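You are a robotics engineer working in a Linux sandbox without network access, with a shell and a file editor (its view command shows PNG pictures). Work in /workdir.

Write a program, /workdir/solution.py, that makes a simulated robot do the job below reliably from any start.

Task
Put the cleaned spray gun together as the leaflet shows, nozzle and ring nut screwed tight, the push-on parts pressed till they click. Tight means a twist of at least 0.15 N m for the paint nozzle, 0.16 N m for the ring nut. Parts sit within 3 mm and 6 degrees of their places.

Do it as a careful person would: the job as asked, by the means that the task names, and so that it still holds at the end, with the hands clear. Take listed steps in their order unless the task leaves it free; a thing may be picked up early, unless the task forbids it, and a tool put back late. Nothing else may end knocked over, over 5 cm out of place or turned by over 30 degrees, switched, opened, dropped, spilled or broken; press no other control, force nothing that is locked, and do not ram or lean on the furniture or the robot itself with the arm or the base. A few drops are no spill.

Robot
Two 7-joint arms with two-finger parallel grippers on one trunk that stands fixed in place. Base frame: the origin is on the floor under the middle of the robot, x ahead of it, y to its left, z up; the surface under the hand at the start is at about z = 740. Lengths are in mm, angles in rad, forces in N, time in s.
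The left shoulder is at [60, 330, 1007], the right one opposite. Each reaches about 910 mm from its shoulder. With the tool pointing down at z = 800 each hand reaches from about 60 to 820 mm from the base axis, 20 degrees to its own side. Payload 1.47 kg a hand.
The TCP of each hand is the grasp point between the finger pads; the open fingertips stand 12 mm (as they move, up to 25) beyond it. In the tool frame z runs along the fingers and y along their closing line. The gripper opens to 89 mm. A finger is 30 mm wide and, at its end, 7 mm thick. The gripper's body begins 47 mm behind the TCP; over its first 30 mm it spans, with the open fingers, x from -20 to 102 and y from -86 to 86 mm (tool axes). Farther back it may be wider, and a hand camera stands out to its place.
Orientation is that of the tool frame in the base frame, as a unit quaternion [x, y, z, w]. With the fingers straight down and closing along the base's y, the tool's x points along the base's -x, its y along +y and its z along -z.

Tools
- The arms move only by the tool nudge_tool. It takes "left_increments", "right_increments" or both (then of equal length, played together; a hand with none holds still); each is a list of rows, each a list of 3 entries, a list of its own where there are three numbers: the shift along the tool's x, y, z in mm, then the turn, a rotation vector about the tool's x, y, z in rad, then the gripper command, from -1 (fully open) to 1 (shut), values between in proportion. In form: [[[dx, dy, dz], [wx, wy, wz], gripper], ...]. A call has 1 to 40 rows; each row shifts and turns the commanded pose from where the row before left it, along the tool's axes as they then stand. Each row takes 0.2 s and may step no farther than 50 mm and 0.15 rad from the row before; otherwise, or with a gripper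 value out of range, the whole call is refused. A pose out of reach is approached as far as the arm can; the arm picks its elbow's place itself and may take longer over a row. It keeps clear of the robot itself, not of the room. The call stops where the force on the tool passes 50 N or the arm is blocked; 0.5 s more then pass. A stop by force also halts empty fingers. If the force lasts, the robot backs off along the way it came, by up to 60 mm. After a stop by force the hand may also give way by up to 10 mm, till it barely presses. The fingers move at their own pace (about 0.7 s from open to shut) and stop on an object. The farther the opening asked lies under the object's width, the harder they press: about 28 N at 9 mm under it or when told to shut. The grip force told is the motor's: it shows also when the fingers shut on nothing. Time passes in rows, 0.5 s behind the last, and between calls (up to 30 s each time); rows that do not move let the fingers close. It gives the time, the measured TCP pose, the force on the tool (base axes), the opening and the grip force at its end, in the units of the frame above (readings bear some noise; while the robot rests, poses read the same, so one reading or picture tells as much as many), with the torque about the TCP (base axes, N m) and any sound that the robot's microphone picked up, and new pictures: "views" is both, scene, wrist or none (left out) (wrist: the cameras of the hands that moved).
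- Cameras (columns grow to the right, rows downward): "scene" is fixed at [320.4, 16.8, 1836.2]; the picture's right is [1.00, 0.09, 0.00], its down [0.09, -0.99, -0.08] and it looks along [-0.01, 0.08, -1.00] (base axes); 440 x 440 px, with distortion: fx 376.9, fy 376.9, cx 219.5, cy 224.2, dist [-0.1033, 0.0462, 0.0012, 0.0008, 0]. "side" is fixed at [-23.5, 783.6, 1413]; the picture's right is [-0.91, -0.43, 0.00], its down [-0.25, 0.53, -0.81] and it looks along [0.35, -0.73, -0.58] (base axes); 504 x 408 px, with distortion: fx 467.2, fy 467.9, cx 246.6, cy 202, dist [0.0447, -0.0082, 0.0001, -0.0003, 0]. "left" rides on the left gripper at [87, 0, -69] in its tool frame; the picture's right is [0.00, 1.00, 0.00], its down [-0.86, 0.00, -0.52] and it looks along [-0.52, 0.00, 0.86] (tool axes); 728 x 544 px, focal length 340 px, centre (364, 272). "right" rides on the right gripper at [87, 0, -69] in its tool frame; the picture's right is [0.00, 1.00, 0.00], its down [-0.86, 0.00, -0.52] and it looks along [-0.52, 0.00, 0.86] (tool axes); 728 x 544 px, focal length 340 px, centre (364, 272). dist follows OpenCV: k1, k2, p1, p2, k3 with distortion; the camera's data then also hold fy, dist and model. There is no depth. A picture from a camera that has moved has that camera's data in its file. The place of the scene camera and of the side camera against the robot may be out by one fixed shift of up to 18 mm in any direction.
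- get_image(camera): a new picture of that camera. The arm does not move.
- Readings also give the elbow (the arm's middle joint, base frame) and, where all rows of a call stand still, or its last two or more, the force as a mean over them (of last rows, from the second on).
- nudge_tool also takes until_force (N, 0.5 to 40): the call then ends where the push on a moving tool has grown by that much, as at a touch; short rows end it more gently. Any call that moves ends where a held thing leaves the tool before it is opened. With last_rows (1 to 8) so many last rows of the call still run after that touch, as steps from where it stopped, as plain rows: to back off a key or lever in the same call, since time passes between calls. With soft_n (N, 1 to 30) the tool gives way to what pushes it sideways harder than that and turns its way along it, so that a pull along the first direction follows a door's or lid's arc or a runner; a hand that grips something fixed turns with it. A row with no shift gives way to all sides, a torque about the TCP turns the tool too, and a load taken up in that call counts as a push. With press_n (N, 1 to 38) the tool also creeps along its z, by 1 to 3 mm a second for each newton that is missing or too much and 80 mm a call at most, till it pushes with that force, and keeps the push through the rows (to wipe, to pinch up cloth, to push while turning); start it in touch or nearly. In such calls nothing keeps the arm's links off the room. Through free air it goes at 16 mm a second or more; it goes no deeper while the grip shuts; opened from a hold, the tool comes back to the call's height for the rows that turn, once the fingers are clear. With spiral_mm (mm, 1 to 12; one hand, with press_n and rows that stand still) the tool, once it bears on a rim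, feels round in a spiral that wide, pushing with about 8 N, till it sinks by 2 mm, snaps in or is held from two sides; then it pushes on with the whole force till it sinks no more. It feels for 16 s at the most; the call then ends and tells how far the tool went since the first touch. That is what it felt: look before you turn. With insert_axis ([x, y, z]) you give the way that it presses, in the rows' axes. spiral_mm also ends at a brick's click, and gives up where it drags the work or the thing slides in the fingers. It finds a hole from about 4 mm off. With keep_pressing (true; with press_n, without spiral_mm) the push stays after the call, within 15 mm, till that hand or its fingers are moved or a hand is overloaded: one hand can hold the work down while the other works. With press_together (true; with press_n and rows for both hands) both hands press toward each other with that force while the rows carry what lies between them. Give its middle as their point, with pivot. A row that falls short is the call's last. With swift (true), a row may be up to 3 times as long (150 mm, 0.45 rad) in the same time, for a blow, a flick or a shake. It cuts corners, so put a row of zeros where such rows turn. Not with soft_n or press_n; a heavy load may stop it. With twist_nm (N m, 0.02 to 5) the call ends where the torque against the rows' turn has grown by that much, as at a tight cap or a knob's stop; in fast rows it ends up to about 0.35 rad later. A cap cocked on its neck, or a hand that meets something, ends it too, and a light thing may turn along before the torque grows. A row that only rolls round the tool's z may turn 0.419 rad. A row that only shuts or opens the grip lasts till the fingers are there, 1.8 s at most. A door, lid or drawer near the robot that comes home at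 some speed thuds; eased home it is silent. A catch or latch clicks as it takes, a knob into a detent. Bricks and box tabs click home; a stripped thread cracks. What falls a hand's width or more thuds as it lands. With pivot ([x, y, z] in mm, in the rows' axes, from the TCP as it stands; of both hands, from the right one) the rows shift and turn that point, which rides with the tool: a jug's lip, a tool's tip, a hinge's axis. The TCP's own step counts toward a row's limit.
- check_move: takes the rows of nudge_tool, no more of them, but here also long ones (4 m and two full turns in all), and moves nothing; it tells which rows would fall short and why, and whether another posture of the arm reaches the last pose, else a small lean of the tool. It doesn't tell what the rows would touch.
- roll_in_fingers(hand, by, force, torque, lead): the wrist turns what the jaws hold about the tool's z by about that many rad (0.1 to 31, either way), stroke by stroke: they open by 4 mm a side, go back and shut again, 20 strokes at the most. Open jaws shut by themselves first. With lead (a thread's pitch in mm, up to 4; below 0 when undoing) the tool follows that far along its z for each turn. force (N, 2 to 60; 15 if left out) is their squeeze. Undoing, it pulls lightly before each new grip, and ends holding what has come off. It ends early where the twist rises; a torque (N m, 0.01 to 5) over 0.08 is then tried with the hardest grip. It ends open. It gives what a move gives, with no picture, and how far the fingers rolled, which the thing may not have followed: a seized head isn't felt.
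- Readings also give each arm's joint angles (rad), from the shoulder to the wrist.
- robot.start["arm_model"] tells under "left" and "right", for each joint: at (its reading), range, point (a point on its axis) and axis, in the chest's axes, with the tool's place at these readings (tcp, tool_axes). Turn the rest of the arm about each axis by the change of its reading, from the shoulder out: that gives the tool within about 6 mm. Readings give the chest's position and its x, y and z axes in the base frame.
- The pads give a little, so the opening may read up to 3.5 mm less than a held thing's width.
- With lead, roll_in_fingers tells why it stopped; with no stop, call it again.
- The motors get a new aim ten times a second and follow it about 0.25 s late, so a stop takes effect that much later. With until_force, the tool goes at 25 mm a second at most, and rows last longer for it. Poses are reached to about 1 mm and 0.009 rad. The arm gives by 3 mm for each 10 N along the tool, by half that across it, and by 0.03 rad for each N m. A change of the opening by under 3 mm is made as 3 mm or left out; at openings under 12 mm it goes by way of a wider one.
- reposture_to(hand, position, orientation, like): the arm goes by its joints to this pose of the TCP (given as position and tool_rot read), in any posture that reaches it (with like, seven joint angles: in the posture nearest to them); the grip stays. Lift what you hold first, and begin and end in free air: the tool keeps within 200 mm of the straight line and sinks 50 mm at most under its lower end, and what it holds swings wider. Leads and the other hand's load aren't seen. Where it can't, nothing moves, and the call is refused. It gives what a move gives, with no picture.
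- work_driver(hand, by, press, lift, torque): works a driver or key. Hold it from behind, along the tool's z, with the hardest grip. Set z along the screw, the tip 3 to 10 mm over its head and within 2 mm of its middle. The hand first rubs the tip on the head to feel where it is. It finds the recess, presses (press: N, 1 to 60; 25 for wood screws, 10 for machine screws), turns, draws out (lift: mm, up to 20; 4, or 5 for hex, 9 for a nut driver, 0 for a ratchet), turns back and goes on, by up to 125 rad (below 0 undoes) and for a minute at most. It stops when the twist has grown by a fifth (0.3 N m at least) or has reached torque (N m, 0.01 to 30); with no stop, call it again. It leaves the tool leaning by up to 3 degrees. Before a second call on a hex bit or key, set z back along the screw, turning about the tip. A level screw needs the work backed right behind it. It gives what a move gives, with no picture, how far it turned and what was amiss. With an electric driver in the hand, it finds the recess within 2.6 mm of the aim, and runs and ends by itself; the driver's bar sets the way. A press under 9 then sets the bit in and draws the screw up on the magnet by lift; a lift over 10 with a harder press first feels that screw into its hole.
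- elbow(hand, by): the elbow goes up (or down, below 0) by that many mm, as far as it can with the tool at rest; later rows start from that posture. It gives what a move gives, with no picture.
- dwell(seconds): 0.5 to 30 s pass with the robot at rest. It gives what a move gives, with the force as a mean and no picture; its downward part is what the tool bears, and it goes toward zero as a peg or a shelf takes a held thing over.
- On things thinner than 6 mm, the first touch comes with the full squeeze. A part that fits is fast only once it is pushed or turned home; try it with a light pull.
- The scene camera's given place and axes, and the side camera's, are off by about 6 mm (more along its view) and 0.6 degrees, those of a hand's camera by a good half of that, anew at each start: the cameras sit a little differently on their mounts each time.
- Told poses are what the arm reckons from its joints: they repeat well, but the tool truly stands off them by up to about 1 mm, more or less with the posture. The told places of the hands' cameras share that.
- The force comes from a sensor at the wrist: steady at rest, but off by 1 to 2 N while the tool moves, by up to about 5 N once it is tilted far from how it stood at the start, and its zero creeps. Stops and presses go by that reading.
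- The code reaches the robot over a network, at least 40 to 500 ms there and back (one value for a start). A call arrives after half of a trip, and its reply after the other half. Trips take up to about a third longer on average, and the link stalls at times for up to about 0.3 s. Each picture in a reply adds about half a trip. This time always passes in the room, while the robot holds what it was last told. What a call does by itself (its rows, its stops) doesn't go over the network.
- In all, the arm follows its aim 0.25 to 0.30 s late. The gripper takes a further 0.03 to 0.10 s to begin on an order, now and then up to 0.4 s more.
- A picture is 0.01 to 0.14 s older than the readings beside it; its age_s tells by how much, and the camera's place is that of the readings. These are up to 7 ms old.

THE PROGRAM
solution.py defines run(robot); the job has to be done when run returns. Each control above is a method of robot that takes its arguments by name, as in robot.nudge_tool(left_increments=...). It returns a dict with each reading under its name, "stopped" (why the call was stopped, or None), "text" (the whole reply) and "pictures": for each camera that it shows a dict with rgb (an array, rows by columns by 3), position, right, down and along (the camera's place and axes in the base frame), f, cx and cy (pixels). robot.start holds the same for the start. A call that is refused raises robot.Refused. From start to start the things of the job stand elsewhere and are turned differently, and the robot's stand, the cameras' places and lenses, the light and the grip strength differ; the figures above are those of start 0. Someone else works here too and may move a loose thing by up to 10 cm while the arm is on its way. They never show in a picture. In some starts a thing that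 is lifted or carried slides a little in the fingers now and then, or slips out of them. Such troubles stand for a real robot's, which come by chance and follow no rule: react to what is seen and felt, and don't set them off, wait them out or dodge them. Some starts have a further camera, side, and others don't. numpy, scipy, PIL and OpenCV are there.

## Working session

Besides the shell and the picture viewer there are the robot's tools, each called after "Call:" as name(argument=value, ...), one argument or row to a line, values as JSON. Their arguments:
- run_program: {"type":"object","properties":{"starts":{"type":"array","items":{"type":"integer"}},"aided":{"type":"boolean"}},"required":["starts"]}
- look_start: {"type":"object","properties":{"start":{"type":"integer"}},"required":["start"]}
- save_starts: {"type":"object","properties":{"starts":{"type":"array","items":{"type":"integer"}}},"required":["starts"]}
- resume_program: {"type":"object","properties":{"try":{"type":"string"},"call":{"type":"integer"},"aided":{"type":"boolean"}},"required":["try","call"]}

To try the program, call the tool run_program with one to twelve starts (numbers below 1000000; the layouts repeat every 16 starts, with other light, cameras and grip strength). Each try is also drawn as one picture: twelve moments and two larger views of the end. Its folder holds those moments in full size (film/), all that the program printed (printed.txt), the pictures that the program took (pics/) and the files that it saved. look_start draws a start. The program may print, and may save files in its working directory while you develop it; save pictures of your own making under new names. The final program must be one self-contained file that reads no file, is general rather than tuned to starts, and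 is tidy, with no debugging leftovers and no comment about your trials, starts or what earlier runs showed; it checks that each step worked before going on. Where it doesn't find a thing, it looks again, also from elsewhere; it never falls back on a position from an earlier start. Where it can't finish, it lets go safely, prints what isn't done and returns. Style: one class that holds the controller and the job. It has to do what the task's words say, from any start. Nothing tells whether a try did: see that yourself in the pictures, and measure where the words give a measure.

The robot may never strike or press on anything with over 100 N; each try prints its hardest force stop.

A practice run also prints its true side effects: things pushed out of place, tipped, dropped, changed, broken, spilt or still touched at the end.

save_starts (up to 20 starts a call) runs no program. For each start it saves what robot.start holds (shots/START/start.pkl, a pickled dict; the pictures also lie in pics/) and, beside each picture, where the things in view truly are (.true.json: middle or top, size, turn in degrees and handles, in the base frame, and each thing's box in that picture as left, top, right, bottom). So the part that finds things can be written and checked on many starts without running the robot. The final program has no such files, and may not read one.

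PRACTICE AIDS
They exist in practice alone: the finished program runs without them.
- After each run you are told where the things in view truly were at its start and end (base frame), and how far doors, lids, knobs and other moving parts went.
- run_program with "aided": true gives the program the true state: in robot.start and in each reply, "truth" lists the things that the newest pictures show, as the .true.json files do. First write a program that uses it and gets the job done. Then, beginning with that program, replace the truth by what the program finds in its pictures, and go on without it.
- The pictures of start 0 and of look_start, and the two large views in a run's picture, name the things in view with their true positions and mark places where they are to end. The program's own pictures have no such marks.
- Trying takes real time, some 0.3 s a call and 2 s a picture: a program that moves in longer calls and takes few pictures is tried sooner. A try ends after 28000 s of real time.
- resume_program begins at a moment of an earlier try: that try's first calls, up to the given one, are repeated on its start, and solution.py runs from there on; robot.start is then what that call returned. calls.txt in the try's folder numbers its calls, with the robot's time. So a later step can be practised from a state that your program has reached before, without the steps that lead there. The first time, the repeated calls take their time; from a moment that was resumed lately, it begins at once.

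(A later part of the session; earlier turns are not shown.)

View /workdir/tmp/o.png

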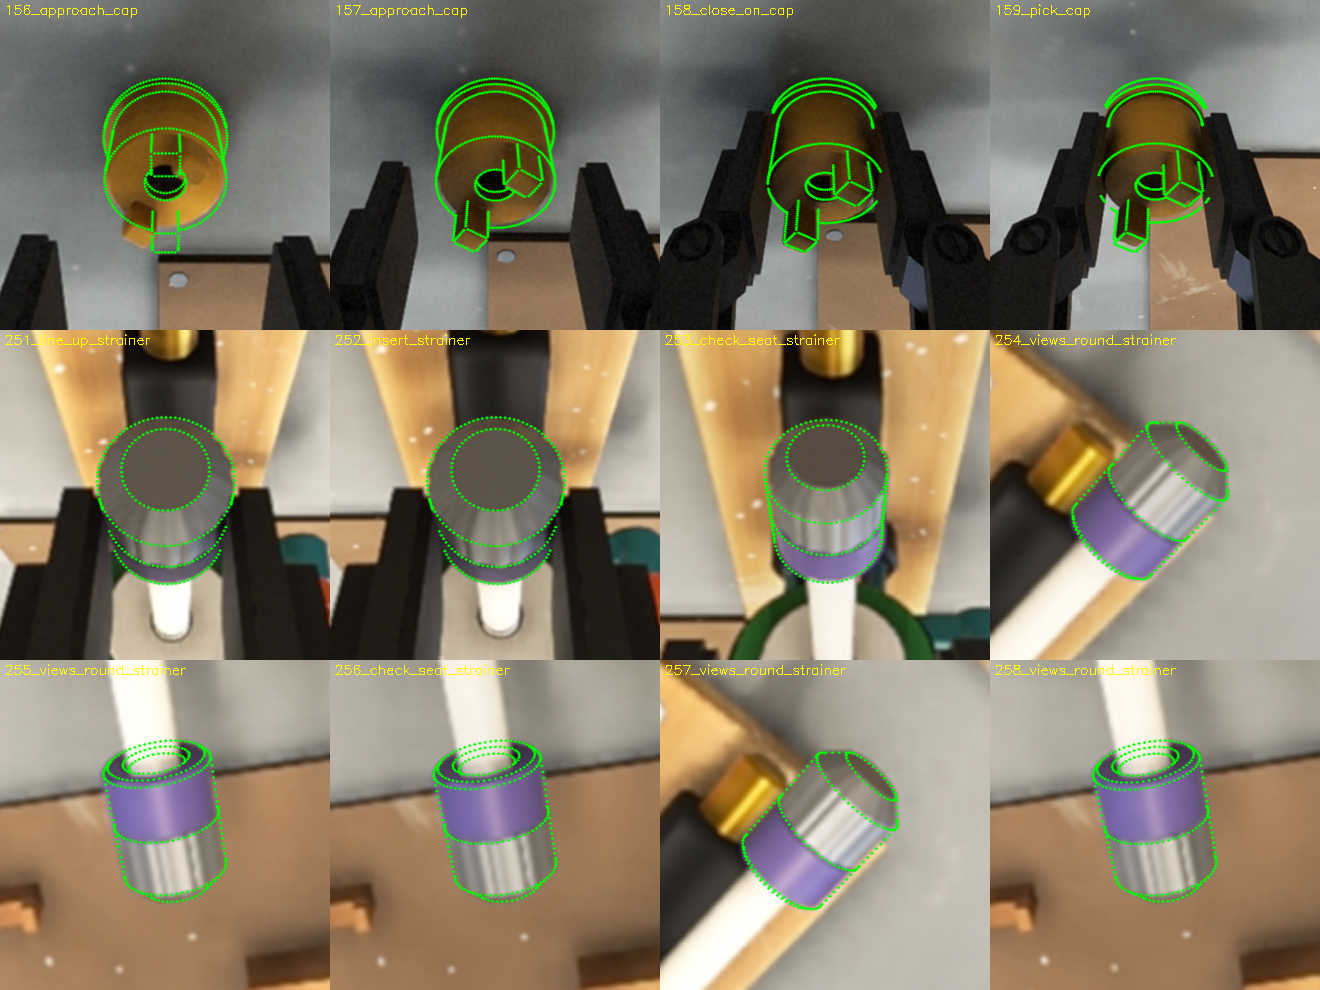

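```bash
cd /workdir && wc -l src/*.py && cat src/a_geometry.py src/b_models.py
```

```text
  285 src/a_geometry.py
  159 src/b_models.py
  264 src/c_vision.py
   90 src/d_grasps.py
  152 src/e_controller.py
   34 src/f_bench.py
  190 src/g_finding.py
  155 src/h_planning.py
  380 src/i_handling.py
   93 src/j_job.py
    4 src/z_run.py
 1806 total
import heapq
from contextlib import suppress
from functools import lru_cache
from itertools import combinations, islice, product
from typing import NamedTuple

import cv2
import numpy as np
from scipy.optimize import least_squares
from scipy.spatial.transform import Rotation

inv = np.linalg.inv
norm = np.linalg.norm
radians = np.radians
UP = np.array([0.0, 0.0, 1.0])
HANDS = ("left", "right")
OPEN = 88.8
HOVER = 60.0        # how far short of a grasp the hand stops to look
RETREAT = 45.0      # how far it draws back from a part
HIGH = 970.0        # a height of the TCP at which it clears the gun
LOOKING = 0.54      # the lean at which its camera looks straight down
STEPS = 24          # the most that one part is given


# ---------------------------------------------------------------- poses

def frame(position=(0, 0, 0), turn=(0, 0, 0)):
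    """A 4 x 4 pose from a position and a rotation vector."""
    pose = np.eye(4)
    pose[:3, :3] = Rotation.from_rotvec(np.array(turn, float)).as_matrix()
    pose[:3, 3] = position
    return pose


def apply(pose, points):
    return np.asarray(points, float) @ pose[:3, :3].T + pose[:3, 3]


def turn_of(pose):
    return Rotation.from_matrix(pose[:3, :3]).as_rotvec()


def shifted(pose, by):
    return frame(by) @ pose


def backed(tool, by):
    return tool @ frame((0, 0, -by))


def raised(pose, height):
    return shifted(pose, max(height - pose[2, 3], 0) * UP)


def wrap(angle, period=2 * np.pi):
    return (angle + period / 2) % period - period / 2


def angle_between(a, b):
    return np.arctan2(norm(np.cross(a, b)), np.dot(a, b))


def swing(a, b):
    """The shortest rotation vector that takes direction a to direction b."""
    axis = np.cross(a, b)
    if norm(axis) < 1e-9:
        return np.array([angle_between(a, b), 0.0, 0.0])
    return axis / norm(axis) * angle_between(a, b)


def onto(pose, goal):
    """The smallest motion that puts a pose's origin and z axis on those of the goal."""
    return frame(goal[:3, 3], swing(pose[:3, 2], goal[:3, 2])) @ frame(-pose[:3, 3])


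def pointing_down(position, azimuth, lean=0.0):
    """A tool pose with the camera on the side of the azimuth; a positive lean raises the camera."""
    return frame(position, (0, 0, azimuth)) @ frame(turn=(np.pi, 0, 0)) @ frame(turn=(0, lean, 0))


def lean_and_azimuth(tool):
    lean = swing(-UP, tool[:3, 2])
    side = (frame(turn=-lean) @ tool)[:3, 0]
    return lean, np.arctan2(side[1], side[0])


# ---------------------------------------------------------------- solids
# A shape is a list of solids, each (kind, pose, figures).

def turned(*profile, at=np.eye(4)):
    """A solid of revolution; its (radius, height) corners run out along the foot and up the outside."""
    return "turned", at, np.array(profile, float)


def block(low, high, at=np.eye(4)):
    return "block", at, np.sort(np.array([low, high], float), 0)


def rod(radius, low, high, at=np.eye(4)):
    return turned((0, low), (radius, low), (radius, high), (0, high), at=at)


def placed(shape, pose):
    return [(kind, pose @ at, figures) for kind, at, figures in shape]


def turned_edges(profile, eye, step):
    """Corner circles and side contours: points, tangents, outward offsets and whether they bound the view."""
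    runs = np.roll(profile, -1, 0) - profile
    normals = np.stack([runs[:, 1], -runs[:, 0]], 1) / norm(runs, axis=1)[:, None]
    for (r, z), run, normal, before in zip(profile, runs, normals, np.roll(normals, 1, 0)):
        if r > 0:
            a = np.linspace(0, 2 * np.pi, int(2 * np.pi * r / step) + 4, endpoint=False)
            radial = np.stack([np.cos(a), np.sin(a), 0 * a], 1)
            points = r * radial + z * UP
            faces = [n[0] * radial + n[1] * UP for n in (normal, before)]
            facing = [((eye - points) * face).sum(1) for face in faces]
            yield points, np.cross(UP, radial), faces[0] + faces[1], facing[0] * facing[1] < 0
        count = int(norm(run) / step)
        if run[1] > 0 and count:
            grazing = (r - normal[1] * (eye[2] - z) / normal[0]) / max(norm(eye[:2]), 1e-6)
            for side in (-1, 1) if abs(grazing) < 1 else ():
                a = np.arctan2(eye[1], eye[0]) + side * np.arccos(grazing)
                plane = np.array([[np.cos(a), np.sin(a), 0], UP])
                along = (np.arange(count)[:, None] + 0.5) / count
                yield (((r, z) + along * run) @ plane, np.tile(run @ plane / norm(run), (count, 1)),
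                       np.tile(normal @ plane, (count, 1)), np.ones(count, bool))


def block_edges(corners, eye, step):
    axes = np.eye(3)
    for i, j, k in ((0, 1, 2), (1, 2, 0), (2, 0, 1)):
        count = int(np.ptp(corners[:, i]) / step)
        for a, b in ((0, 0), (0, 1), (1, 0), (1, 1)):
            points = np.outer(np.linspace(*corners[:, i], count + 2)[1:-1], axes[i])
            points += corners[a, j] * axes[j] + corners[b, k] * axes[k]
            faces = (2 * a - 1) * axes[j], (2 * b - 1) * axes[k]
            yield (points, np.tile(axes[i], (count, 1)), np.tile(faces[0] + faces[1], (count, 1)),
                   ((eye - points) @ faces[0]) * ((eye - points) @ faces[1]) < 0)


def hidden(shape, points, eye):
    """Which of the points the shape hides from the eye."""
    hit = np.zeros(len(points), bool)
    for kind, at, figures in shape:
        start = (points - at[:3, 3]) @ at[:3, :3]
        ray = (eye - points) @ at[:3, :3]
        with np.errstate(all="ignore"):
            t = (bounds(kind, figures)[:, None] - start) / ray
            enter, leave = t.min(0).max(1), t.max(0).min(1)
            boxed = (leave > np.maximum(enter, 0)) & (enter < 1)
            if kind == "block" or not boxed.any():
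                hit |= boxed
                continue
            a, b, c = [(p[:, :2] * q[:, :2]).sum(1) for p, q in ((ray, ray), (ray, start), (start, start))]
            for (r0, z0), (r1, z1) in zip(figures, np.roll(figures, -1, 0)):
                if z0 == z1:
                    t = (z0 - start[:, 2]) / ray[:, 2]
                    radius = np.sqrt(a * t * t + 2 * b * t + c)
                    hit |= (t > 0) & (t < 1) & ((radius - r0) * (radius - r1) < 0)
                elif r0 or r1:
                    slope = (r1 - r0) / (z1 - z0)
                    u, v = r0 + slope * (start[:, 2] - z0), slope * ray[:, 2]
                    root = np.sqrt((b - u * v) ** 2 - (a - v * v) * (c - u * u))
                    for t in (u * v - b + np.array([-root, root])) / (a - v * v):
                        z = start[:, 2] + t * ray[:, 2]
                        hit |= (t > 0) & (t < 1) & ((z - z0) * (z - z1) < 0)
    return hit


def edges(shape, eye, step):
    """The shape's edges as seen from the eye: points, tangents and whether they are contours."""
    found = []
    for kind, at, figures in shape:
        local_eye = (eye - at[:3, 3]) @ at[:3, :3]
        for points, tangents, outward, contour in (turned_edges if kind == "turned" else block_edges)(
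                figures, local_eye, step):
            found.append((apply(at, points), tangents @ at[:3, :3].T, outward @ at[:3, :3].T, contour))
    points, tangents, outward, contour = map(np.concatenate, zip(*found))
    seen = ~hidden(shape, points + 0.1 * outward, eye)
    return points[seen], tangents[seen], contour[seen]


def bounds(kind, figures):
    if kind == "block":
        return figures
    radius = figures[:, 0].max()
    return np.array([[-radius, -radius, figures[:, 1].min()], [radius, radius, figures[:, 1].max()]])


def packed(shape):
    """A shape as arrays for quick distances: axes, middles, half sizes, roundness and half extents."""
    limits = np.array([bounds(kind, figures) for kind, _, figures in shape])
    poses = np.array([at for _, at, _ in shape])
    axes, halves = poses[:, :3, :3], (limits[:, 1] - limits[:, 0]) / 2
    return (axes, np.einsum("nij,nj->ni", axes, limits.mean(1)) + poses[:, :3, 3], halves,
            [kind == "turned" for kind, _, _ in shape], np.einsum("nij,nj->ni", abs(axes), halves))


def distances(solids, points, limit):
    """How near each point comes to packed solids, up to a limit; turned ones count as full cylinders."""
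    axes, middles, halves, rounded, extents = solids
    points = np.ascontiguousarray(points.T)
    low, high = points.min(1) - limit, points.max(1) + limit
    nearest = np.full(points.shape[1], float(limit))
    for i in np.flatnonzero(((middles + extents > low) & (middles - extents < high)).all(1)):
        gaps = abs(axes[i].T @ (points - middles[i][:, None]))
        if rounded[i]:
            gaps[1] = np.sqrt(gaps[0] ** 2 + gaps[1] ** 2)
        gaps = (gaps - halves[i][:, None])[int(rounded[i]):]
        nearest = np.minimum(nearest, np.sqrt((np.maximum(gaps, 0) ** 2).sum(0)) + np.minimum(gaps.max(0), 0))
    return nearest


def hull(shape, margin=0.0):
    """The shape, grown by a margin, with each turned solid as a stack of full cylinders."""
    solids = []
    for kind, at, figures in shape:
        if kind == "block":
            solids.append(block(figures[0] - margin, figures[1] + margin, at))
        else:
            solids += [rod(max(r0, r1) + margin, z0 - margin, z1 + margin, at)
                       for (r0, z0), (r1, z1) in zip(figures, figures[1:]) if z1 > z0]
    return solids


def surface(shape, step):
    """Points all over the shape's outside."""
    found = []
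    for kind, at, figures in shape:
        low, high = bounds(kind, figures)
        axes = [np.linspace(a, b, int(np.ceil((b - a) / step)) + 1) for a, b in zip(low, high)]
        points = np.stack(np.meshgrid(*axes), -1).reshape(-1, 3)
        points = points[((points == low) | (points == high)).any(1)]
        if kind == "turned":
            points[:, :2] *= (high[0] / np.maximum(norm(points[:, :2], axis=1), high[0]))[:, None]
        found.append(apply(at, points))
    return np.vstack(found)


# ---------------------------------------------------------------- the hand

def fingertip(width):
    """How far the fingertips stand beyond the TCP; they swing on links of 55 mm."""
    return np.sqrt(55.0 ** 2 - (width / 2 - 8.9) ** 2) - 30.0


def fingers(width, margin=0.0):
    """Pads, their backs and the links, in the tool frame."""
    tip, pad = fingertip(width), width / 2
    blocks = [((-15, pad, tip - 46), (15, pad + 8, tip)), ((-12, pad, tip - 46), (12, pad + 15, tip - 8)),
              ((-16, pad - 6, -50), (16, pad + 24, tip - 40)), ((-8, pad, -80), (8, 0.75 * pad + 56, tip - 58))]
    return [block(np.subtract(low, margin), np.add(high, margin), frame(turn=(0, 0, side)))
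            for low, high in blocks for side in (0, np.pi)]


MOUNT = frame((86.75, 0, -69.45), (0, -0.5435, 0)) @ frame(turn=(0, 0, np.pi / 2))
HAND = [block((-23, -54, -75), (38, 54, -47)), block((-38, -52, -175), (40, 52, -75)),
        block((-58, -18, -124), (-30, 18, -79)), block((40, -6, -128), (90, 6, -92)),
        block((-14, -14, -28), (14, 14, 0), frame((87, 0, -69), (0, -0.543, 0))),
        rod(58, -250, -165), rod(125, -300, -195)]


@lru_cache(None)
def hand_points(width):
    """Points on the fingers, their links, the gripper's body and the wrist, each with a margin for its coarseness."""
    return ((surface(fingers(width)[:4], 6), 0), (surface(fingers(width)[4:], 8), 1),
            (surface(HAND[:5], 11), 2), (surface(HAND[5:], 30), 5))


def clearance(solids, tools, width, limit=8.0):
    """How near the hand comes to packed solids at any of the poses, up to a limit."""
    for tool in tools:
        for points, margin in hand_points(round(width)):
            limit = min(limit, distances(solids, apply(tool, points), limit + margin).min() - margin)
            if limit < 0:
                return limit
    return limit


def fingertip_edges(width):
    """Points along the edges of the finger ends, dense enough for the smallest posts."""
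    tip = fingertip(width)
    rim = [(x, tip) for x in np.linspace(-15, 15, 16)] + [(x, tip - z) for x in (-15, 15) for z in range(2, 16, 2)]
    return np.array([(x, side * (width / 2 + y), z) for x, z in rim for y in (0, 4, 8) for side in (-1, 1)])


# ---------------------------------------------------------------- the gun, its bench and its parts
# Gun frame: on the table under the barrel, z up the barrel, y from the grip to the filter housing.

TABLE_HEIGHT = 740.0
CUP_AXIS = frame((0, 0, 100), (np.pi / 2, 0, 0))
GUN = [
    turned((0, 24), (20.6, 24), (20.6, 125), (11, 125), (11, 134.4), (10.4, 135), (7.6, 135), (7.6, 106), (0, 106)),
    turned((0, 47), (17, 47), (17, 75), (14.6, 75), (14.6, 84.2), (13.1, 84.2), (13.1, 48), (0, 48),
           at=frame((0, 60, 0))),
    turned((0, 52.5), (11.9, 52.5), (11.9, 69.8), (4, 69.8), (4, 78.8), (3.1, 79.7), (0, 79.7), at=frame((-56, 0, 0))),
    turned((0, 18), (11, 18), (11, 61.8), (29, 61.8), (32, 65), (32, 71.9), (19.9, 71.9), (19.9, 84), (6.5, 84),
           (5.3, 82.8), (5.3, 70), (0, 70), at=CUP_AXIS),
] + [rod(3.4, 15, 15.5, frame((x, y, 0))) for x in (-33, 33) for y in (-138, 88)]
GUN_REST = [block((-45, -150, 0), (45, 100, 15)), block((-50, -8, 50), (-19, 8, 68)), block((-10, 19, 36), (10, 46, 56)),
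            block((-14, -135, 22), (14, -19, 62)), block((-9, -95, 62), (9, -19, 72)),
            block((-7, -154, 35), (7, -135, 49))]
MATS = [block((-185, 115, 0), (120, 320, 6)), block((-180, -335, 0), (95, -205, 6))]
HOLDERS = [block((-165, 190, 0), (-135, 220, 33)), rod(4, 0, 24, frame((-150, 140, 0))),
           rod(13.5, 0, 15, frame((-150, 280, 0))), block((13, -286.3, 0), (83, -268.3, 26))] + [
    block((x + side * inner, y - half, 0), (x + side * inner + side * 4, y + half, top))
    for x, places, inner, half, top in ((-60, (-235, -305), 5.8, 4, 23), (-144, (-263, -280), 11.4, 2, 24.5))
    for y in places for side in (-1, 1)]
SCREWS = [rod(6, 0, 7, frame((x, y, 0))) for xs, ys in (((-177, 112), (123, 312)), ((-172, 87), (-327, -213)))
          for x in xs for y in ys]
NEIGHBOURS = [block((-180, 455, 0), (85, 545, 8)), block((-3, 462, 0), (73, 538, 75)),
              block((-96, 469, 0), (-34, 531, 37)), block((-164, 481, 0), (-126, 519, 31)),
              block((-190, 595, 0), (90, 900, 20)), block((-190, 685, 0), (90, 900, 200)),
              block((0, 490, 0), (100, 950, 330), frame((140, 0, 0), (0, radians(30), 0))),
              block((200, 490, 0), (350, 950, 100))]
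TABLE = [block((-230, -400, -50), (450, 950, 0))]
LEAFLET = [block((0, -210, 0), (3, 210, 302), frame((0, 0, 2), (0, radians(30), 0)))]
LEAFLET_ROOM = [block((-4, -215, 0), (60, 215, 306), frame(turn=(0, radians(30), 0))), block((-5, -215, 0), (198, 215, 3))]


class Part(NamedTuple):
    """A part stands on z = 0 of its own frame, with the end that goes on first at the bottom."""
    shape: list
    seat: np.ndarray    # its pose in the gun frame
    lead: float         # how far over the seat it is clear of the gun,
    guided: float       # and how far over it it may be let go
    width: float        # the diameter that is gripped,
    zone: tuple         # and the heights between which it has it
    ledge: tuple        # the height that the fingers must stay over, and how far to each side of the axis
    short: float = 0.0  # how far over the seat the fingers meet the gun


PARTS = {
    "fan knob": Part(
        [turned((4.3, 0), (11.9, 0), (11.9, 14.3), (9.6, 16.8), (0, 16.8), (0, 11), (4.3, 11))],
        frame((-56, 0, 70)), lead=10, guided=4, width=23.7, zone=(1, 14), ledge=(2, 4)),
    "air filter": Part(
        [turned((0, 0.3), (11.8, 0.3), (11.8, 3), (11.8, 38.4), (11.8, 41.2), (0, 41.2))],
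        frame((0, 60, 50)), lead=35, guided=20, width=23.6, zone=(1, 41), ledge=(29, 10), short=6.5),
    "filter cover": Part(
        [turned((15.3, 0), (18.95, 0), (18.95, 18.65), (17, 20.7), (0, 20.7), (0, 18), (15.3, 18))],
        frame((0, 60, 76)), lead=16, guided=4, width=37.9, zone=(1, 18), ledge=(3, 4)),
    "valve spring": Part(
        [turned((4.7, 0), (6.05, 0), (6.05, 35.6), (4.7, 35.6))],
        frame((0, 0, 105)), lead=30, guided=18, width=12.6, zone=(0, 36), ledge=(24, 10), short=7.5),
    "valve stem": Part(
        [turned((0, 0), (2.5, 0), (3.45, 1), (3.45, 24.2), (6.5, 24.2), (6.5, 32.7), (2.4, 32.7), (2.4, 49), (0, 51))],
        frame((0, 0, 117)), lead=24, guided=10, width=12.8, zone=(24, 33), ledge=(24, 2)),
    "nozzle seal": Part(
        [turned((11.55, 0.9), (12.25, 0.2), (15.25, 0.2), (15.95, 0.9), (15.95, 3.05), (15.25, 3.75), (12.25, 3.75),
                (11.55, 3.05))],
        frame((0, 0, 125)), lead=10, guided=7, width=31, zone=(0.5, 3.5), ledge=(-3, 14), short=3),
    "paint nozzle": Part(
        [turned((11.7, 0), (14.9, 0), (14.9, 13.8), (11.3, 20.3), (10.6, 24.3), (5, 30.3), (5, 40.3), (2.9, 42.2),
                (0, 42.2), (0, 9), (11.7, 9))],
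        frame((0, 0, 129)), lead=40, guided=4.7, width=29.4, zone=(0.5, 13.5), ledge=(-5, 14), short=3),
    "air baffle": Part(
        [turned((16.9, 0), (20.35, 0), (20.35, 11.8), (16.9, 11.8))],
        frame((0, 0, 125)), lead=46, guided=2, width=40.9, zone=(0.5, 11.5), ledge=(1.5, 5)),
    "air cap": Part(
        [turned((16, 0), (20.4, 0), (20.4, 3.9), (17.6, 3.9), (17.6, 29.9), (6, 29.9), (6, 26), (16, 26)),
         block((9.4, -3.75, 29.9), (16.2, 3.75, 41.4)), block((-16.2, -3.75, 29.9), (-9.4, 3.75, 41.4))],
        frame((0, 0, 137), (0, 0, np.pi / 2)), lead=34, guided=2.5, width=35.3, zone=(5, 29), ledge=(10, 11)),
    "ring nut": Part(
        [turned((22, 0), (26.65, 0), (26.65, 28.5), (18.35, 28.5), (18.35, 25), (22, 25))],
        frame((0, 0, 116.5)), lead=63, guided=8, width=53.4, zone=(1, 25), ledge=(6, 4), short=6),
    "cup gasket": Part(
        [turned((20.8, 0.4), (28.95, 0.4), (28.95, 4.6), (20.8, 4.6))],
        CUP_AXIS @ frame((0, 0, 72)), lead=12, guided=9.5, width=4.2, zone=(0.5, 4.5), ledge=(-4.5, 14), short=7.5),
    "suction tube": Part(
        [turned((3, 0.4), (5.05, 0.4), (5.05, 13.1), (5.05, 16.8), (5.05, 99.6), (3, 99.6))],
        CUP_AXIS @ frame((0, 0, 72)), lead=12, guided=5, width=10.1, zone=(28, 58), ledge=(25, 30)),
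    "tube strainer": Part(
        [turned((6.5, 0), (9.5, 0), (10.5, 1), (10.5, 12.5), (10.5, 24.1), (6.5, 28.1), (0, 28.1), (0, 12), (5.5, 12),
                (5.5, 1))],
        CUP_AXIS @ frame((0, 0, 160)), lead=12, guided=4, width=21, zone=(1, 24), ledge=(-20, 4)),
}
SEAL, GASKET = "nozzle seal", "cup gasket"
# The opening with which the fingers bear on each part that is pressed home.
PUSH_ON = {"fan knob": 0, "filter cover": 0, SEAL: 24.5, GASKET: 46, "suction tube": 0, "tube strainer": 0}
PITCH = {"paint nozzle": 1.0, "ring nut": 2.0}
TIGHT = 0.22
SQUASHED = 16.5     # the seal's width in a firm grip
PINCH = frame((0, 2.5, fingertip(4.2) + 25.5), (np.pi / 2, 0, 0))    # the gasket, held by the faces of its wall
SLACK = ("air filter", "valve spring", "valve stem")      # these have play in their seats
REVERSIBLE = ("air filter", "valve spring", "nozzle seal", "air baffle", "cup gasket")
DARK_BAND = {"suction tube": 15.0, "tube strainer": 6.0}    # its height; it tells the part's two ends apart
IN_HOLDER = {"nozzle seal": frame((-150, 280, 15)), "cup gasket": frame((48, -274.8, 35), (np.pi / 2, 0, 0)),
             "suction tube": frame((-60, -220, 22.5), (np.pi / 2, 0, 0)),
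             "tube strainer": frame((-144, -260, 24), (np.pi / 2, 0, 0))}
# Ranges of hue, saturation, brightness against the table's, and contrast to the surroundings.
GREY = (-60, 300), (0, 0.35), (0, 9), (0.25, 9)
BRASS = (27, 58), (0.66, 1), (0.25, 9), (0, 9)
TINTS = {"fan knob": ((7, 29), (0.62, 1), (0.5, 9), (0, 9)), "filter cover": ((172, 198), (0.28, 1), (0.1, 9), (0, 9)),
         "nozzle seal": ((-12, 8), (0.58, 1), (0.3, 9), (0, 9)), "air baffle": ((210, 236), (0.42, 1), (0.1, 9), (0, 9)),
         "ring nut": ((-60, 300), (0, 0.4), (0, 0.55), (0, 9)), "cup gasket": ((100, 145), (0.4, 1), (0.1, 9), (0, 9)),
         "tube strainer": ((242, 280), (0.22, 1), (0.15, 9), (0, 9)), "paint nozzle": BRASS, "air cap": BRASS,
         "air filter": GREY, "valve spring": GREY, "valve stem": GREY, "suction tube": GREY}


def length_of(name):
    return max(bounds(kind, figures)[1, 2] for kind, _, figures in PARTS[name].shape)


def radius_of(name):
    return norm(skin(name)[:, :2], axis=1).max()


def leeway_of(name):
    """How far over its seat a part may stand before it is made fast."""
    return PARTS[name].guided if name in PUSH_ON or name in PITCH else 2.5


def middle_of(name, pose):
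    return apply(pose, length_of(name) / 2 * UP)


def reversed_pose(name, pose):
    return pose @ frame(length_of(name) * UP, (np.pi, 0, 0))


@lru_cache(None)
def skin(name):
    """Points all over a part."""
    a = np.linspace(0, 2 * np.pi, 48, endpoint=False)
    found = []
    for solid in PARTS[name].shape:
        if solid[0] == "block":
            found.append(surface([solid], 4))
            continue
        for corner, following in zip(solid[2], np.roll(solid[2], -1, 0)):
            rings = np.linspace(corner, following, int(norm(following - corner) / 4) + 1, endpoint=False)
            found += [np.stack([r * np.cos(a), r * np.sin(a), z + 0 * a], 1) for r, z in rings if r > 0]
    return np.vstack(found)


def rests(name, pose, floor):
    """Whether a part touches a packed floor all round the point under its middle."""
    points = apply(pose, skin(name))
    touching = (points - middle_of(name, pose))[distances(floor, points, 2) < 1.2]
    a = np.linspace(0, 2 * np.pi, 16, endpoint=False)
    slack = 1 + 0.22 * length_of(name) * (abs(pose[2, 2]) < 0.7)
    return len(touching) > 0 and (touching[:, :2] @ [np.cos(a), np.sin(a)]).max(0).min() > -slack
```

```bash
cd /workdir && cat src/c_vision.py src/d_grasps.py
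```

```text
# ---------------------------------------------------------------- pictures
# A view is a dict: the picture, the camera's pose, and what may hide things in it.

def told_pose(picture):
    axes = np.array([picture["right"], picture["down"], picture["along"]]).T
    return frame(picture["position"], Rotation.from_matrix(axes).as_rotvec())


def make_view(picture, offset, correction, width):
    rgb = np.asarray(picture["rgb"], np.float32)
    soft = cv2.GaussianBlur(rgb, (0, 0), 1.0)
    gx, gy = cv2.Sobel(soft, -1, 1, 0) / 8, cv2.Sobel(soft, -1, 0, 1) / 8
    power = (gx * gx + gy * gy).sum(2)
    floor = 0.1 + 2 * np.sqrt(np.percentile(power, 25)) + 0.02 * norm(cv2.GaussianBlur(rgb, (0, 0), 2), axis=2)
    lines = np.dstack([(gx * gx - gy * gy).sum(2), 2 * (gx * gy).sum(2)]) / (np.sqrt(power) + floor)[..., None] ** 2
    told = shifted(told_pose(picture), offset)
    tool = told @ inv(MOUNT)
    return dict(rgb=cv2.GaussianBlur(rgb, (0, 0), 0.6), lines=np.float32(lines), floor=np.float32(floor),
                told=told, pose=told @ correction, tool=tool, fingers=placed(fingers(width, 0.7), tool),
                f=picture["f"], centre=np.array([picture["cx"], picture["cy"]]) - 0.5)


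def project(view, points):
    """Pixels and depths of points."""
    local = (points - view["pose"][:3, 3]) @ view["pose"][:3, :3]
    return local[..., :2] / np.maximum(local[..., 2:], 1.0) * view["f"] + view["centre"], local[..., 2]


def sample(image, pixels):
    flat = pixels.reshape(-1, pixels.shape[-2], 2).astype(np.float32)
    values = cv2.remap(image, flat[..., 0], flat[..., 1], cv2.INTER_LINEAR, borderMode=cv2.BORDER_CONSTANT)
    return values.reshape(pixels.shape[:-1] + image.shape[2:])


def in_sight(view, points, cover=(), border=5):
    pixels, depth = project(view, points)
    size = np.array(view["rgb"].shape[1::-1])
    inside = (pixels > border).all(1) & (pixels < size - border).all(1) & (depth > 20)
    inside[inside] = ~hidden(view["fingers"] + list(cover), points[inside], view["pose"][:3, 3])
    return inside


def outline(view, shape, cover=(), spacing=2.5):
    """The visible edges of a placed shape: points, pixels, normals in the picture and weights."""
    eye = view["pose"][:3, 3]
    points, tangents, contour = edges(shape, eye, spacing * norm(shape[0][1][:3, 3] - eye) / view["f"])
    keep = in_sight(view, points, cover)
    points, tangents, contour = points[keep], tangents[keep], contour[keep]
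    pixels, depth = project(view, points)
    along = (project(view, points + 0.1 * tangents)[0] - pixels) * (10 * depth / view["f"])[:, None]
    length = np.maximum(norm(along, axis=1), 1e-9)
    normals = np.stack([along[:, 1], -along[:, 0]], 1) / length[:, None]
    return points, pixels, normals, np.minimum(length, 1) * np.where(contour, 1.0, 0.4)


def agreement(view, pixels, normals, weights):
    """How well the picture's edges run along the given ones, from -1 to 1."""
    wanted = np.stack([normals[:, 0] ** 2 - normals[:, 1] ** 2, 2 * normals[:, 0] * normals[:, 1]], 1)
    return (sample(view["lines"], pixels) * wanted).sum(-1) @ weights / (weights.sum() + 2)


def best_shift(view, pixels, normals, weights, reach):
    """The shift of an outline, in pixels, that suits the picture best, and the agreement there."""
    steps = np.arange(-reach, reach + 1, 1.0 if reach < 12 else 1.5)
    shifts = np.stack(np.meshgrid(steps, steps), -1).reshape(-1, 2)
    scores = agreement(view, pixels + shifts[:, None], normals, weights)
    return shifts[scores.argmax()], scores.max()


def nearest_edges(view, pixels, normals, reach):
    """For each outline pixel, the offset of the picture's edge along its normal and how clear that edge is."""
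    offsets = np.arange(-reach - 1, reach + 1.01, 0.25)
    across = pixels[:, None] + offsets[:, None] * normals[:, None]
    along = normals[:, None, ::-1] * (1, -1)
    colours = sum(sample(view["rgb"], across + k * along) for k in (-1, 0, 1)) / 3
    slope = norm(colours[:, 6:] - colours[:, :-6], axis=2)
    before, here, after, offsets = slope[:, :-2], slope[:, 1:-1], slope[:, 2:], offsets[4:-4]
    merit = ((here > before) & (here >= after)) * np.sqrt(here) * np.exp(-0.5 * (offsets / (0.6 * reach)) ** 2)
    best = np.arange(len(pixels)), merit.argmax(1)
    bend = np.minimum(before[best] - 2 * here[best] + after[best], -1e-6)
    offset = offsets[best[1]] + 0.25 * np.clip(0.5 * (before[best] - after[best]) / bend, -1, 1)
    return offset, np.clip(here[best] / sample(view["floor"], pixels) / 5 - 0.25, 0, 1) * (merit[best] > 0)


def fit(shape, pose, views, leeway, cover=(), reaches=(4, 3, 2, 1.5, 1.5), axes=np.eye(3), expected=None):
    """Move a shape's pose till its edges lie on those in the views.

    leeway: how far, along and about the axes, the pose may plausibly lie from the expected one (mm, rad).
    """
    expected = pose if expected is None else expected
    middle = np.mean([apply(at, bounds(kind, figures).mean(0)) for kind, at, figures in shape[:1]], 0)
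    stiffness = 1 / np.array(leeway, float) ** 2
    for reach in reaches:
        centre = apply(pose, middle)
        rows, misses, weights = [], [], []
        for view in views:
            points, pixels, normals, weight = outline(view, placed(shape, pose), cover)
            if len(points) < 8:
                continue
            offset, clearness = nearest_edges(view, pixels, normals, reach)
            camera = view["pose"][:3, :3]
            depth = project(view, points)[1][:, None]
            pull = (view["f"] * normals @ camera[:, :2].T
                    - np.outer(((pixels - view["centre"]) * normals).sum(1), camera[:, 2])) / depth
            rows.append(np.hstack([pull @ axes, np.cross(points - centre, pull) @ axes]))
            misses.append(offset)
            weights.append(weight * clearness)
        if not rows:
            break
        rows, misses, weights = np.vstack(rows), np.concatenate(misses), np.concatenate(weights)
        gone = np.concatenate([(centre - apply(expected, middle)) @ axes, turn_of(pose @ inv(expected)) @ axes])
        change = np.zeros(6)
        for _ in range(5):
            trust = weights / (1 + ((misses - rows @ change) / (0.3 * reach)) ** 2) / (0.5 + 0.5 * reach)
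            change = np.linalg.solve(rows.T @ (rows * trust[:, None]) + np.diag(stiffness),
                                     rows.T @ (trust * misses) - stiffness * gone)
        pose = frame(centre + axes @ change[:3], axes @ change[3:]) @ shifted(pose, -centre)
    return pose


def support(shape, pose, views, cover=()):
    """The agreement of a placed shape with the views, and how much outline that rests on."""
    total = amount = 0.0
    for view in views:
        _, pixels, normals, weights = outline(view, placed(shape, pose), cover)
        if len(pixels):
            total += agreement(view, pixels, normals, weights) * weights.sum()
            amount += weights.sum()
    return total / max(amount, 1e-9), amount


def slide(shape, pose, view, reach, plane=UP, cover=()):
    """Slide a shape, square to a direction, to where its outline suits the view best."""
    points, pixels, normals, weights = outline(view, placed(shape, pose), cover, 4.0)
    if len(points) < 6:
        return pose, -1.0
    shift, score = best_shift(view, pixels, normals, weights, reach)
    centre, eye = points.mean(0), view["pose"][:3, 3]
    ray = view["pose"][:3, :3] @ np.append((project(view, centre)[0] + shift - view["centre"]) / view["f"], 1)
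    return shifted(pose, eye + ray * ((centre - eye) @ plane) / (ray @ plane) - centre), score


def stand_on_table(shape, guesses, view):
    """The pose on the table, near one of the guesses, that suits a view from above best, and its support."""
    fits = []
    for pose, _ in sorted((slide(shape, guess, view, 30) for guess in guesses), key=lambda item: -item[1])[:4]:
        pose = slide(shape, pose, view, 8)[0]
        pose = fit(shape, pose, [view], (20, 20, 3, 0.01, 0.01, 0.3), reaches=(6, 6, 4, 3, 2))
        fits.append((pose, support(shape, pose, [view])[0]))
    return max(fits, key=lambda item: item[1], default=(None, 0.0))


def sweep(shape, pose, views, reach, cover=()):
    """Slide a shape along the table to where its outline suits all the views best."""
    steps = np.arange(-reach, reach + 0.1, 1.25)
    offsets = np.stack(np.meshgrid(steps, steps, 0), -1).reshape(-1, 3)
    total, amount = np.zeros(len(offsets)), 1e-9
    for view in views:
        points, pixels, normals, weights = outline(view, placed(shape, pose), cover, 4.0)
        if len(points):
            shifts = project(view, points.mean(0) + offsets)[0] - project(view, points.mean(0))[0]
            total += agreement(view, pixels + shifts[:, None], normals, weights) * weights.sum()
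            amount += weights.sum()
    return shifted(pose, offsets[total.argmax()]), total.max() / amount


def onto_level(view, pixels, height):
    """Where the rays through the pixels meet a level plane."""
    rays = np.concatenate([(pixels - view["centre"]) / view["f"], np.ones(np.shape(pixels)[:-1] + (1,))], -1)
    rays, eye = rays @ view["pose"][:3, :3].T, view["pose"][:3, 3]
    return eye + rays * (height - eye[2]) / np.minimum(rays[..., 2:], -1e-3)


def tints(view, grey):
    """The picture as hue, saturation, brightness and contrast, against the table's grey."""
    hue, saturation, brightness = cv2.split(cv2.cvtColor(view["rgb"] / grey, cv2.COLOR_RGB2HSV))
    pale = brightness * (saturation < 0.25)
    detail = cv2.morphologyEx(brightness, cv2.MORPH_TOPHAT, np.ones((15, 15))) * (pale > 0.6)
    contrast = cv2.dilate(np.maximum(detail, pale - 1.1), np.ones((3, 3)))
    return np.dstack([(hue + 60) % 360 - 60, saturation, brightness, contrast])


def tinted(view, name, pixels):
    """Which of the pixels have a part's colour."""
    low, high = np.transpose(TINTS[name])
    columns, rows = np.clip(np.round(pixels).astype(int), 0, np.array(view["rgb"].shape[1::-1]) - 1).T
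    values = view["tints"][rows, columns]
    return ((values >= low) & (values <= high)).all(1)


def overlap(name, pose, views, cover):
    """How well a part's silhouette coincides with the patch of its colour, from 0 to 1."""
    shape, both, either = placed(PARTS[name].shape, pose), 0, 1
    for view in views:
        corners, eye = project(view, apply(pose, skin(name)))[0], view["pose"][:3, 3]
        spans = [np.linspace(low - 8, high + 8, 30) for low, high in zip(corners.min(0), corners.max(0))]
        pixels = np.stack(np.meshgrid(*spans), -1).reshape(-1, 2)
        pixels = pixels[in_sight(view, onto_level(view, pixels, middle_of(name, pose)[2]), cover)]
        inside, coloured = hidden(shape, onto_level(view, pixels, TABLE_HEIGHT - 5), eye), tinted(view, name, pixels)
        both, either = both + (inside & coloured).sum(), either + (inside | coloured).sum()
    return both / either


def colour_share(name, pose, views, cover):
    """How much of a part that is in sight has its colour, from 0 to 1."""
    points = apply(pose, skin(name))[::3]
    found = [tinted(view, name, project(view, points[in_sight(view, points, cover)])[0]) for view in views]
    return sum(map(np.sum, found)) / (sum(map(len, found)) + 1)


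def askew(name, seat, views):
    """The poses, tilted over its seat, that put most of a part on its colour."""
    middle = frame(length_of(name) / 2 * UP)
    points, found = skin(name)[::len(skin(name)) // 70], []
    for tilt, yaw in product(radians(np.arange(7, 64, 7)), radians(np.arange(0, 360, 15))):
        slope = np.array([np.cos(yaw), np.sin(yaw), 0])
        pose = seat @ middle @ frame(turn=tilt * np.cross(UP, slope)) @ inv(middle)
        offsets = [aside * slope + up * UP for aside in (-4, -2, 0, 2, 4, 6) for up in range(2, 32, 2)] @ seat[:3, :3].T
        moved = (apply(pose, points) + offsets[:, None]).reshape(-1, 3)
        shares = sum(tinted(view, name, project(view, moved)[0]).reshape(len(offsets), -1).mean(1) for view in views)
        found.append((shares.max(), shifted(pose, offsets[shares.argmax()])))
    return [pose for _, pose in sorted(found, key=lambda item: -item[0])[:5]]


def right_way_round(name, pose, views):
    """The pose, reversed if the part's dark band is at the other end."""
    if name not in DARK_BAND:
        return pose
    poses = pose, reversed_pose(name, pose)
    bands = np.array([apply(way, DARK_BAND[name] * UP) for way in poses])
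    shade = np.zeros(2)
    for view in views:
        if in_sight(view, bands).all():
            sight = view["pose"][:3, 3] - bands
            sight -= np.outer(sight @ pose[:3, 2], pose[:3, 2])
            facing = bands + sight / norm(sight, axis=1)[:, None] * PARTS[name].width / 2
            shade += sample(view["rgb"], project(view, facing)[0])[:, 1]
    return poses[shade.argmin()]


def teal_spots(view):
    """The places on the table under the two largest patches of the gun's colour."""
    red, green, blue = view["rgb"].transpose(2, 0, 1)
    teal = ((green > 1.4 * red + 8) & (blue > 1.3 * red + 8) & (green > 0.75 * blue)).astype(np.uint8)
    _, _, stats, centres = cv2.connectedComponentsWithStats(cv2.dilate(teal, np.ones((5, 5), np.uint8)))
    largest = 1 + np.argsort(-stats[1:, cv2.CC_STAT_AREA])[:2]
    return onto_level(view, centres[largest], TABLE_HEIGHT + 70) - 70 * UP


def hand_eye(sightings, gun):
    """The camera's correction and the gun's pose that best explain (told camera, gun as seen) pairs."""
    middle = frame((0, 0, 110))

    def misses(x):
        errors = [inv(gun @ frame(x[6:9], x[9:]) @ middle) @ told @ frame(x[:3], x[3:6]) @ seen @ middle
                  for told, seen in sightings]
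        return np.concatenate([np.append(error[:3, 3], 120 * turn_of(error)) for error in errors]
                              + [0.05 * x[:3], 20 * x[3:6]])

    x = least_squares(misses, np.zeros(12), loss="soft_l1", f_scale=0.3, x_scale=([1] * 3 + [0.01] * 3) * 2).x
    found = gun @ frame(x[6:9], x[9:]) @ middle
    return frame(x[:3], x[3:6]), frame(found[:3, 3], turn_of(found) * UP) @ inv(middle)


# ---------------------------------------------------------------- ways for a part to lie and to be held

@lru_cache(None)
def attitudes(name):
    """Poses about its middle in which a part may lie: on either end, propped on an edge, or on its side."""
    ends = [0] if name in REVERSIBLE else [0, np.pi]
    turns = [frame(turn=tilt) @ frame(turn=(end, 0, 0)) for end in ends
             for tilt in ((0, 0, 0), (0.3, 0, 0), (-0.3, 0, 0), (0, 0.3, 0), (0, -0.3, 0))]
    step = 7.5 if name == "suction tube" else 15
    dips = {"paint nozzle": (0, 0.45), "valve stem": (-0.15, 0.2)}.get(name, (0,))
    turns += [frame(turn=yaw * UP) @ frame(turn=(np.pi / 2 + dip, 0, 0))
              for yaw in radians(np.arange(0, 180 * len(ends), step)) for dip in dips]
    return [turn @ frame(-length_of(name) / 2 * UP) for turn in turns]


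@lru_cache(None)
def holds(name, slant):
    """Poses of a part in the tool frame, its axis slanted towards the camera, firmest first.

    Gives the poses, their firmness (1 is full) and whether the fingers stay over the part's ledge.
    """
    if name == GASKET:
        return PINCH[None], np.ones(1), np.ones(1, bool)
    part = PARTS[name]
    sin, cos = np.sin(radians(slant)), np.cos(radians(slant))
    middle = np.mean(part.zone)
    along = np.linspace(*part.zone, 25) - middle
    length = part.zone[1] - part.zone[0]
    across, depth = [grid.reshape(-1, 1) for grid in np.meshgrid(np.arange(-18.0, 19), np.arange(-12, 16.1, 0.5))]
    inside = np.clip(np.minimum(15 - abs(across + along * sin), depth + along * cos - 0.5), 0, 3) / 3
    firmness = np.minimum(inside.mean(1) * length / min(length, 9), 1)
    offside = abs(((across + along * sin) * inside).sum(1)) / np.maximum(inside.sum(1), 1e-9)
    merit = firmness + 0.1 * inside.mean(1) - 0.002 * offside - 0.0005 * depth[:, 0]
    x, z = np.array([(x, 0) for x in range(-15, 16)] + [(x, z) for x in (-15, 15) for z in range(1, 60)]).T
    heights, sideways = middle + (x - across) * sin + (z - depth) * cos, (x - across) * cos - (z - depth) * sin
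    over = ((heights >= part.ledge[0]) | (abs(sideways) > part.ledge[1])).all(1)
    order = [i for i in np.argsort(-merit) if firmness[i] > 0.2]
    poses = np.tile(frame(turn=(0, -radians(slant), 0)) @ frame((0, 0, middle), (np.pi, 0, 0)), (len(order), 1, 1))
    poses[:, 0, 3] += across[order, 0]
    poses[:, 2, 3] += fingertip(part.width) - depth[order, 0]
    return poses, firmness[order], over[order]


def firmest_hold(name, pose, slant, floor, direct):
    """Which of the holds is the firmest that keeps the fingers off the floor and, if direct, off the gun."""
    part = PARTS[name]
    poses, _, over = holds(name, slant)
    allowed = np.flatnonzero(over | (not direct))
    tips = np.vstack([fingertip_edges(part.width), fingertip_edges(part.width + 10)])
    tools = pose @ inv(poses[allowed])
    while len(allowed):
        gaps = distances(floor, apply(tools[0], tips), 2)
        if gaps.min() > 1.2:
            return allowed[0]
        still = distances(floor, apply(tools[0], tips[gaps.argmin()]) + tools[:, :3, 3] - tools[0, :3, 3], 2) > 1.2
        still[0] = False
        allowed, tools = allowed[still], tools[still]
    return None


def spun(pose, step=15):
    """The pose turned about its own axis in steps, beginning with its y level."""
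    level = np.cross(UP, pose[:3, 2]) if abs(pose[2, 2]) < 0.995 else np.array([0.0, 1.0, 0.0])
    first = np.arctan2(-level @ pose[:3, 0], level @ pose[:3, 1])
    return [pose @ frame(turn=(0, 0, first + spin)) for spin in radians(np.arange(0, 360, step))]


def lean_of(tool):
    return np.degrees(angle_between(tool[:3, 2], -UP))


def crowding(room):
    """The cost of passing this near to things."""
    return max(8 - room, 0) ** 2 / 6 if room > 1 else np.inf


def cheapest(options, true_cost):
    """Yield (cost, option) in order of true cost, which is worked out late and is never under the guessed one."""
    queue = [(guess, index, False, option) for index, (guess, option) in enumerate(options)]
    heapq.heapify(queue)
    while queue:
        cost, index, known, option = heapq.heappop(queue)
        if known:
            yield cost, option
            continue
        extra, option = true_cost(option)
        if extra < np.inf:
            heapq.heappush(queue, (cost + extra, index, True, option))
```

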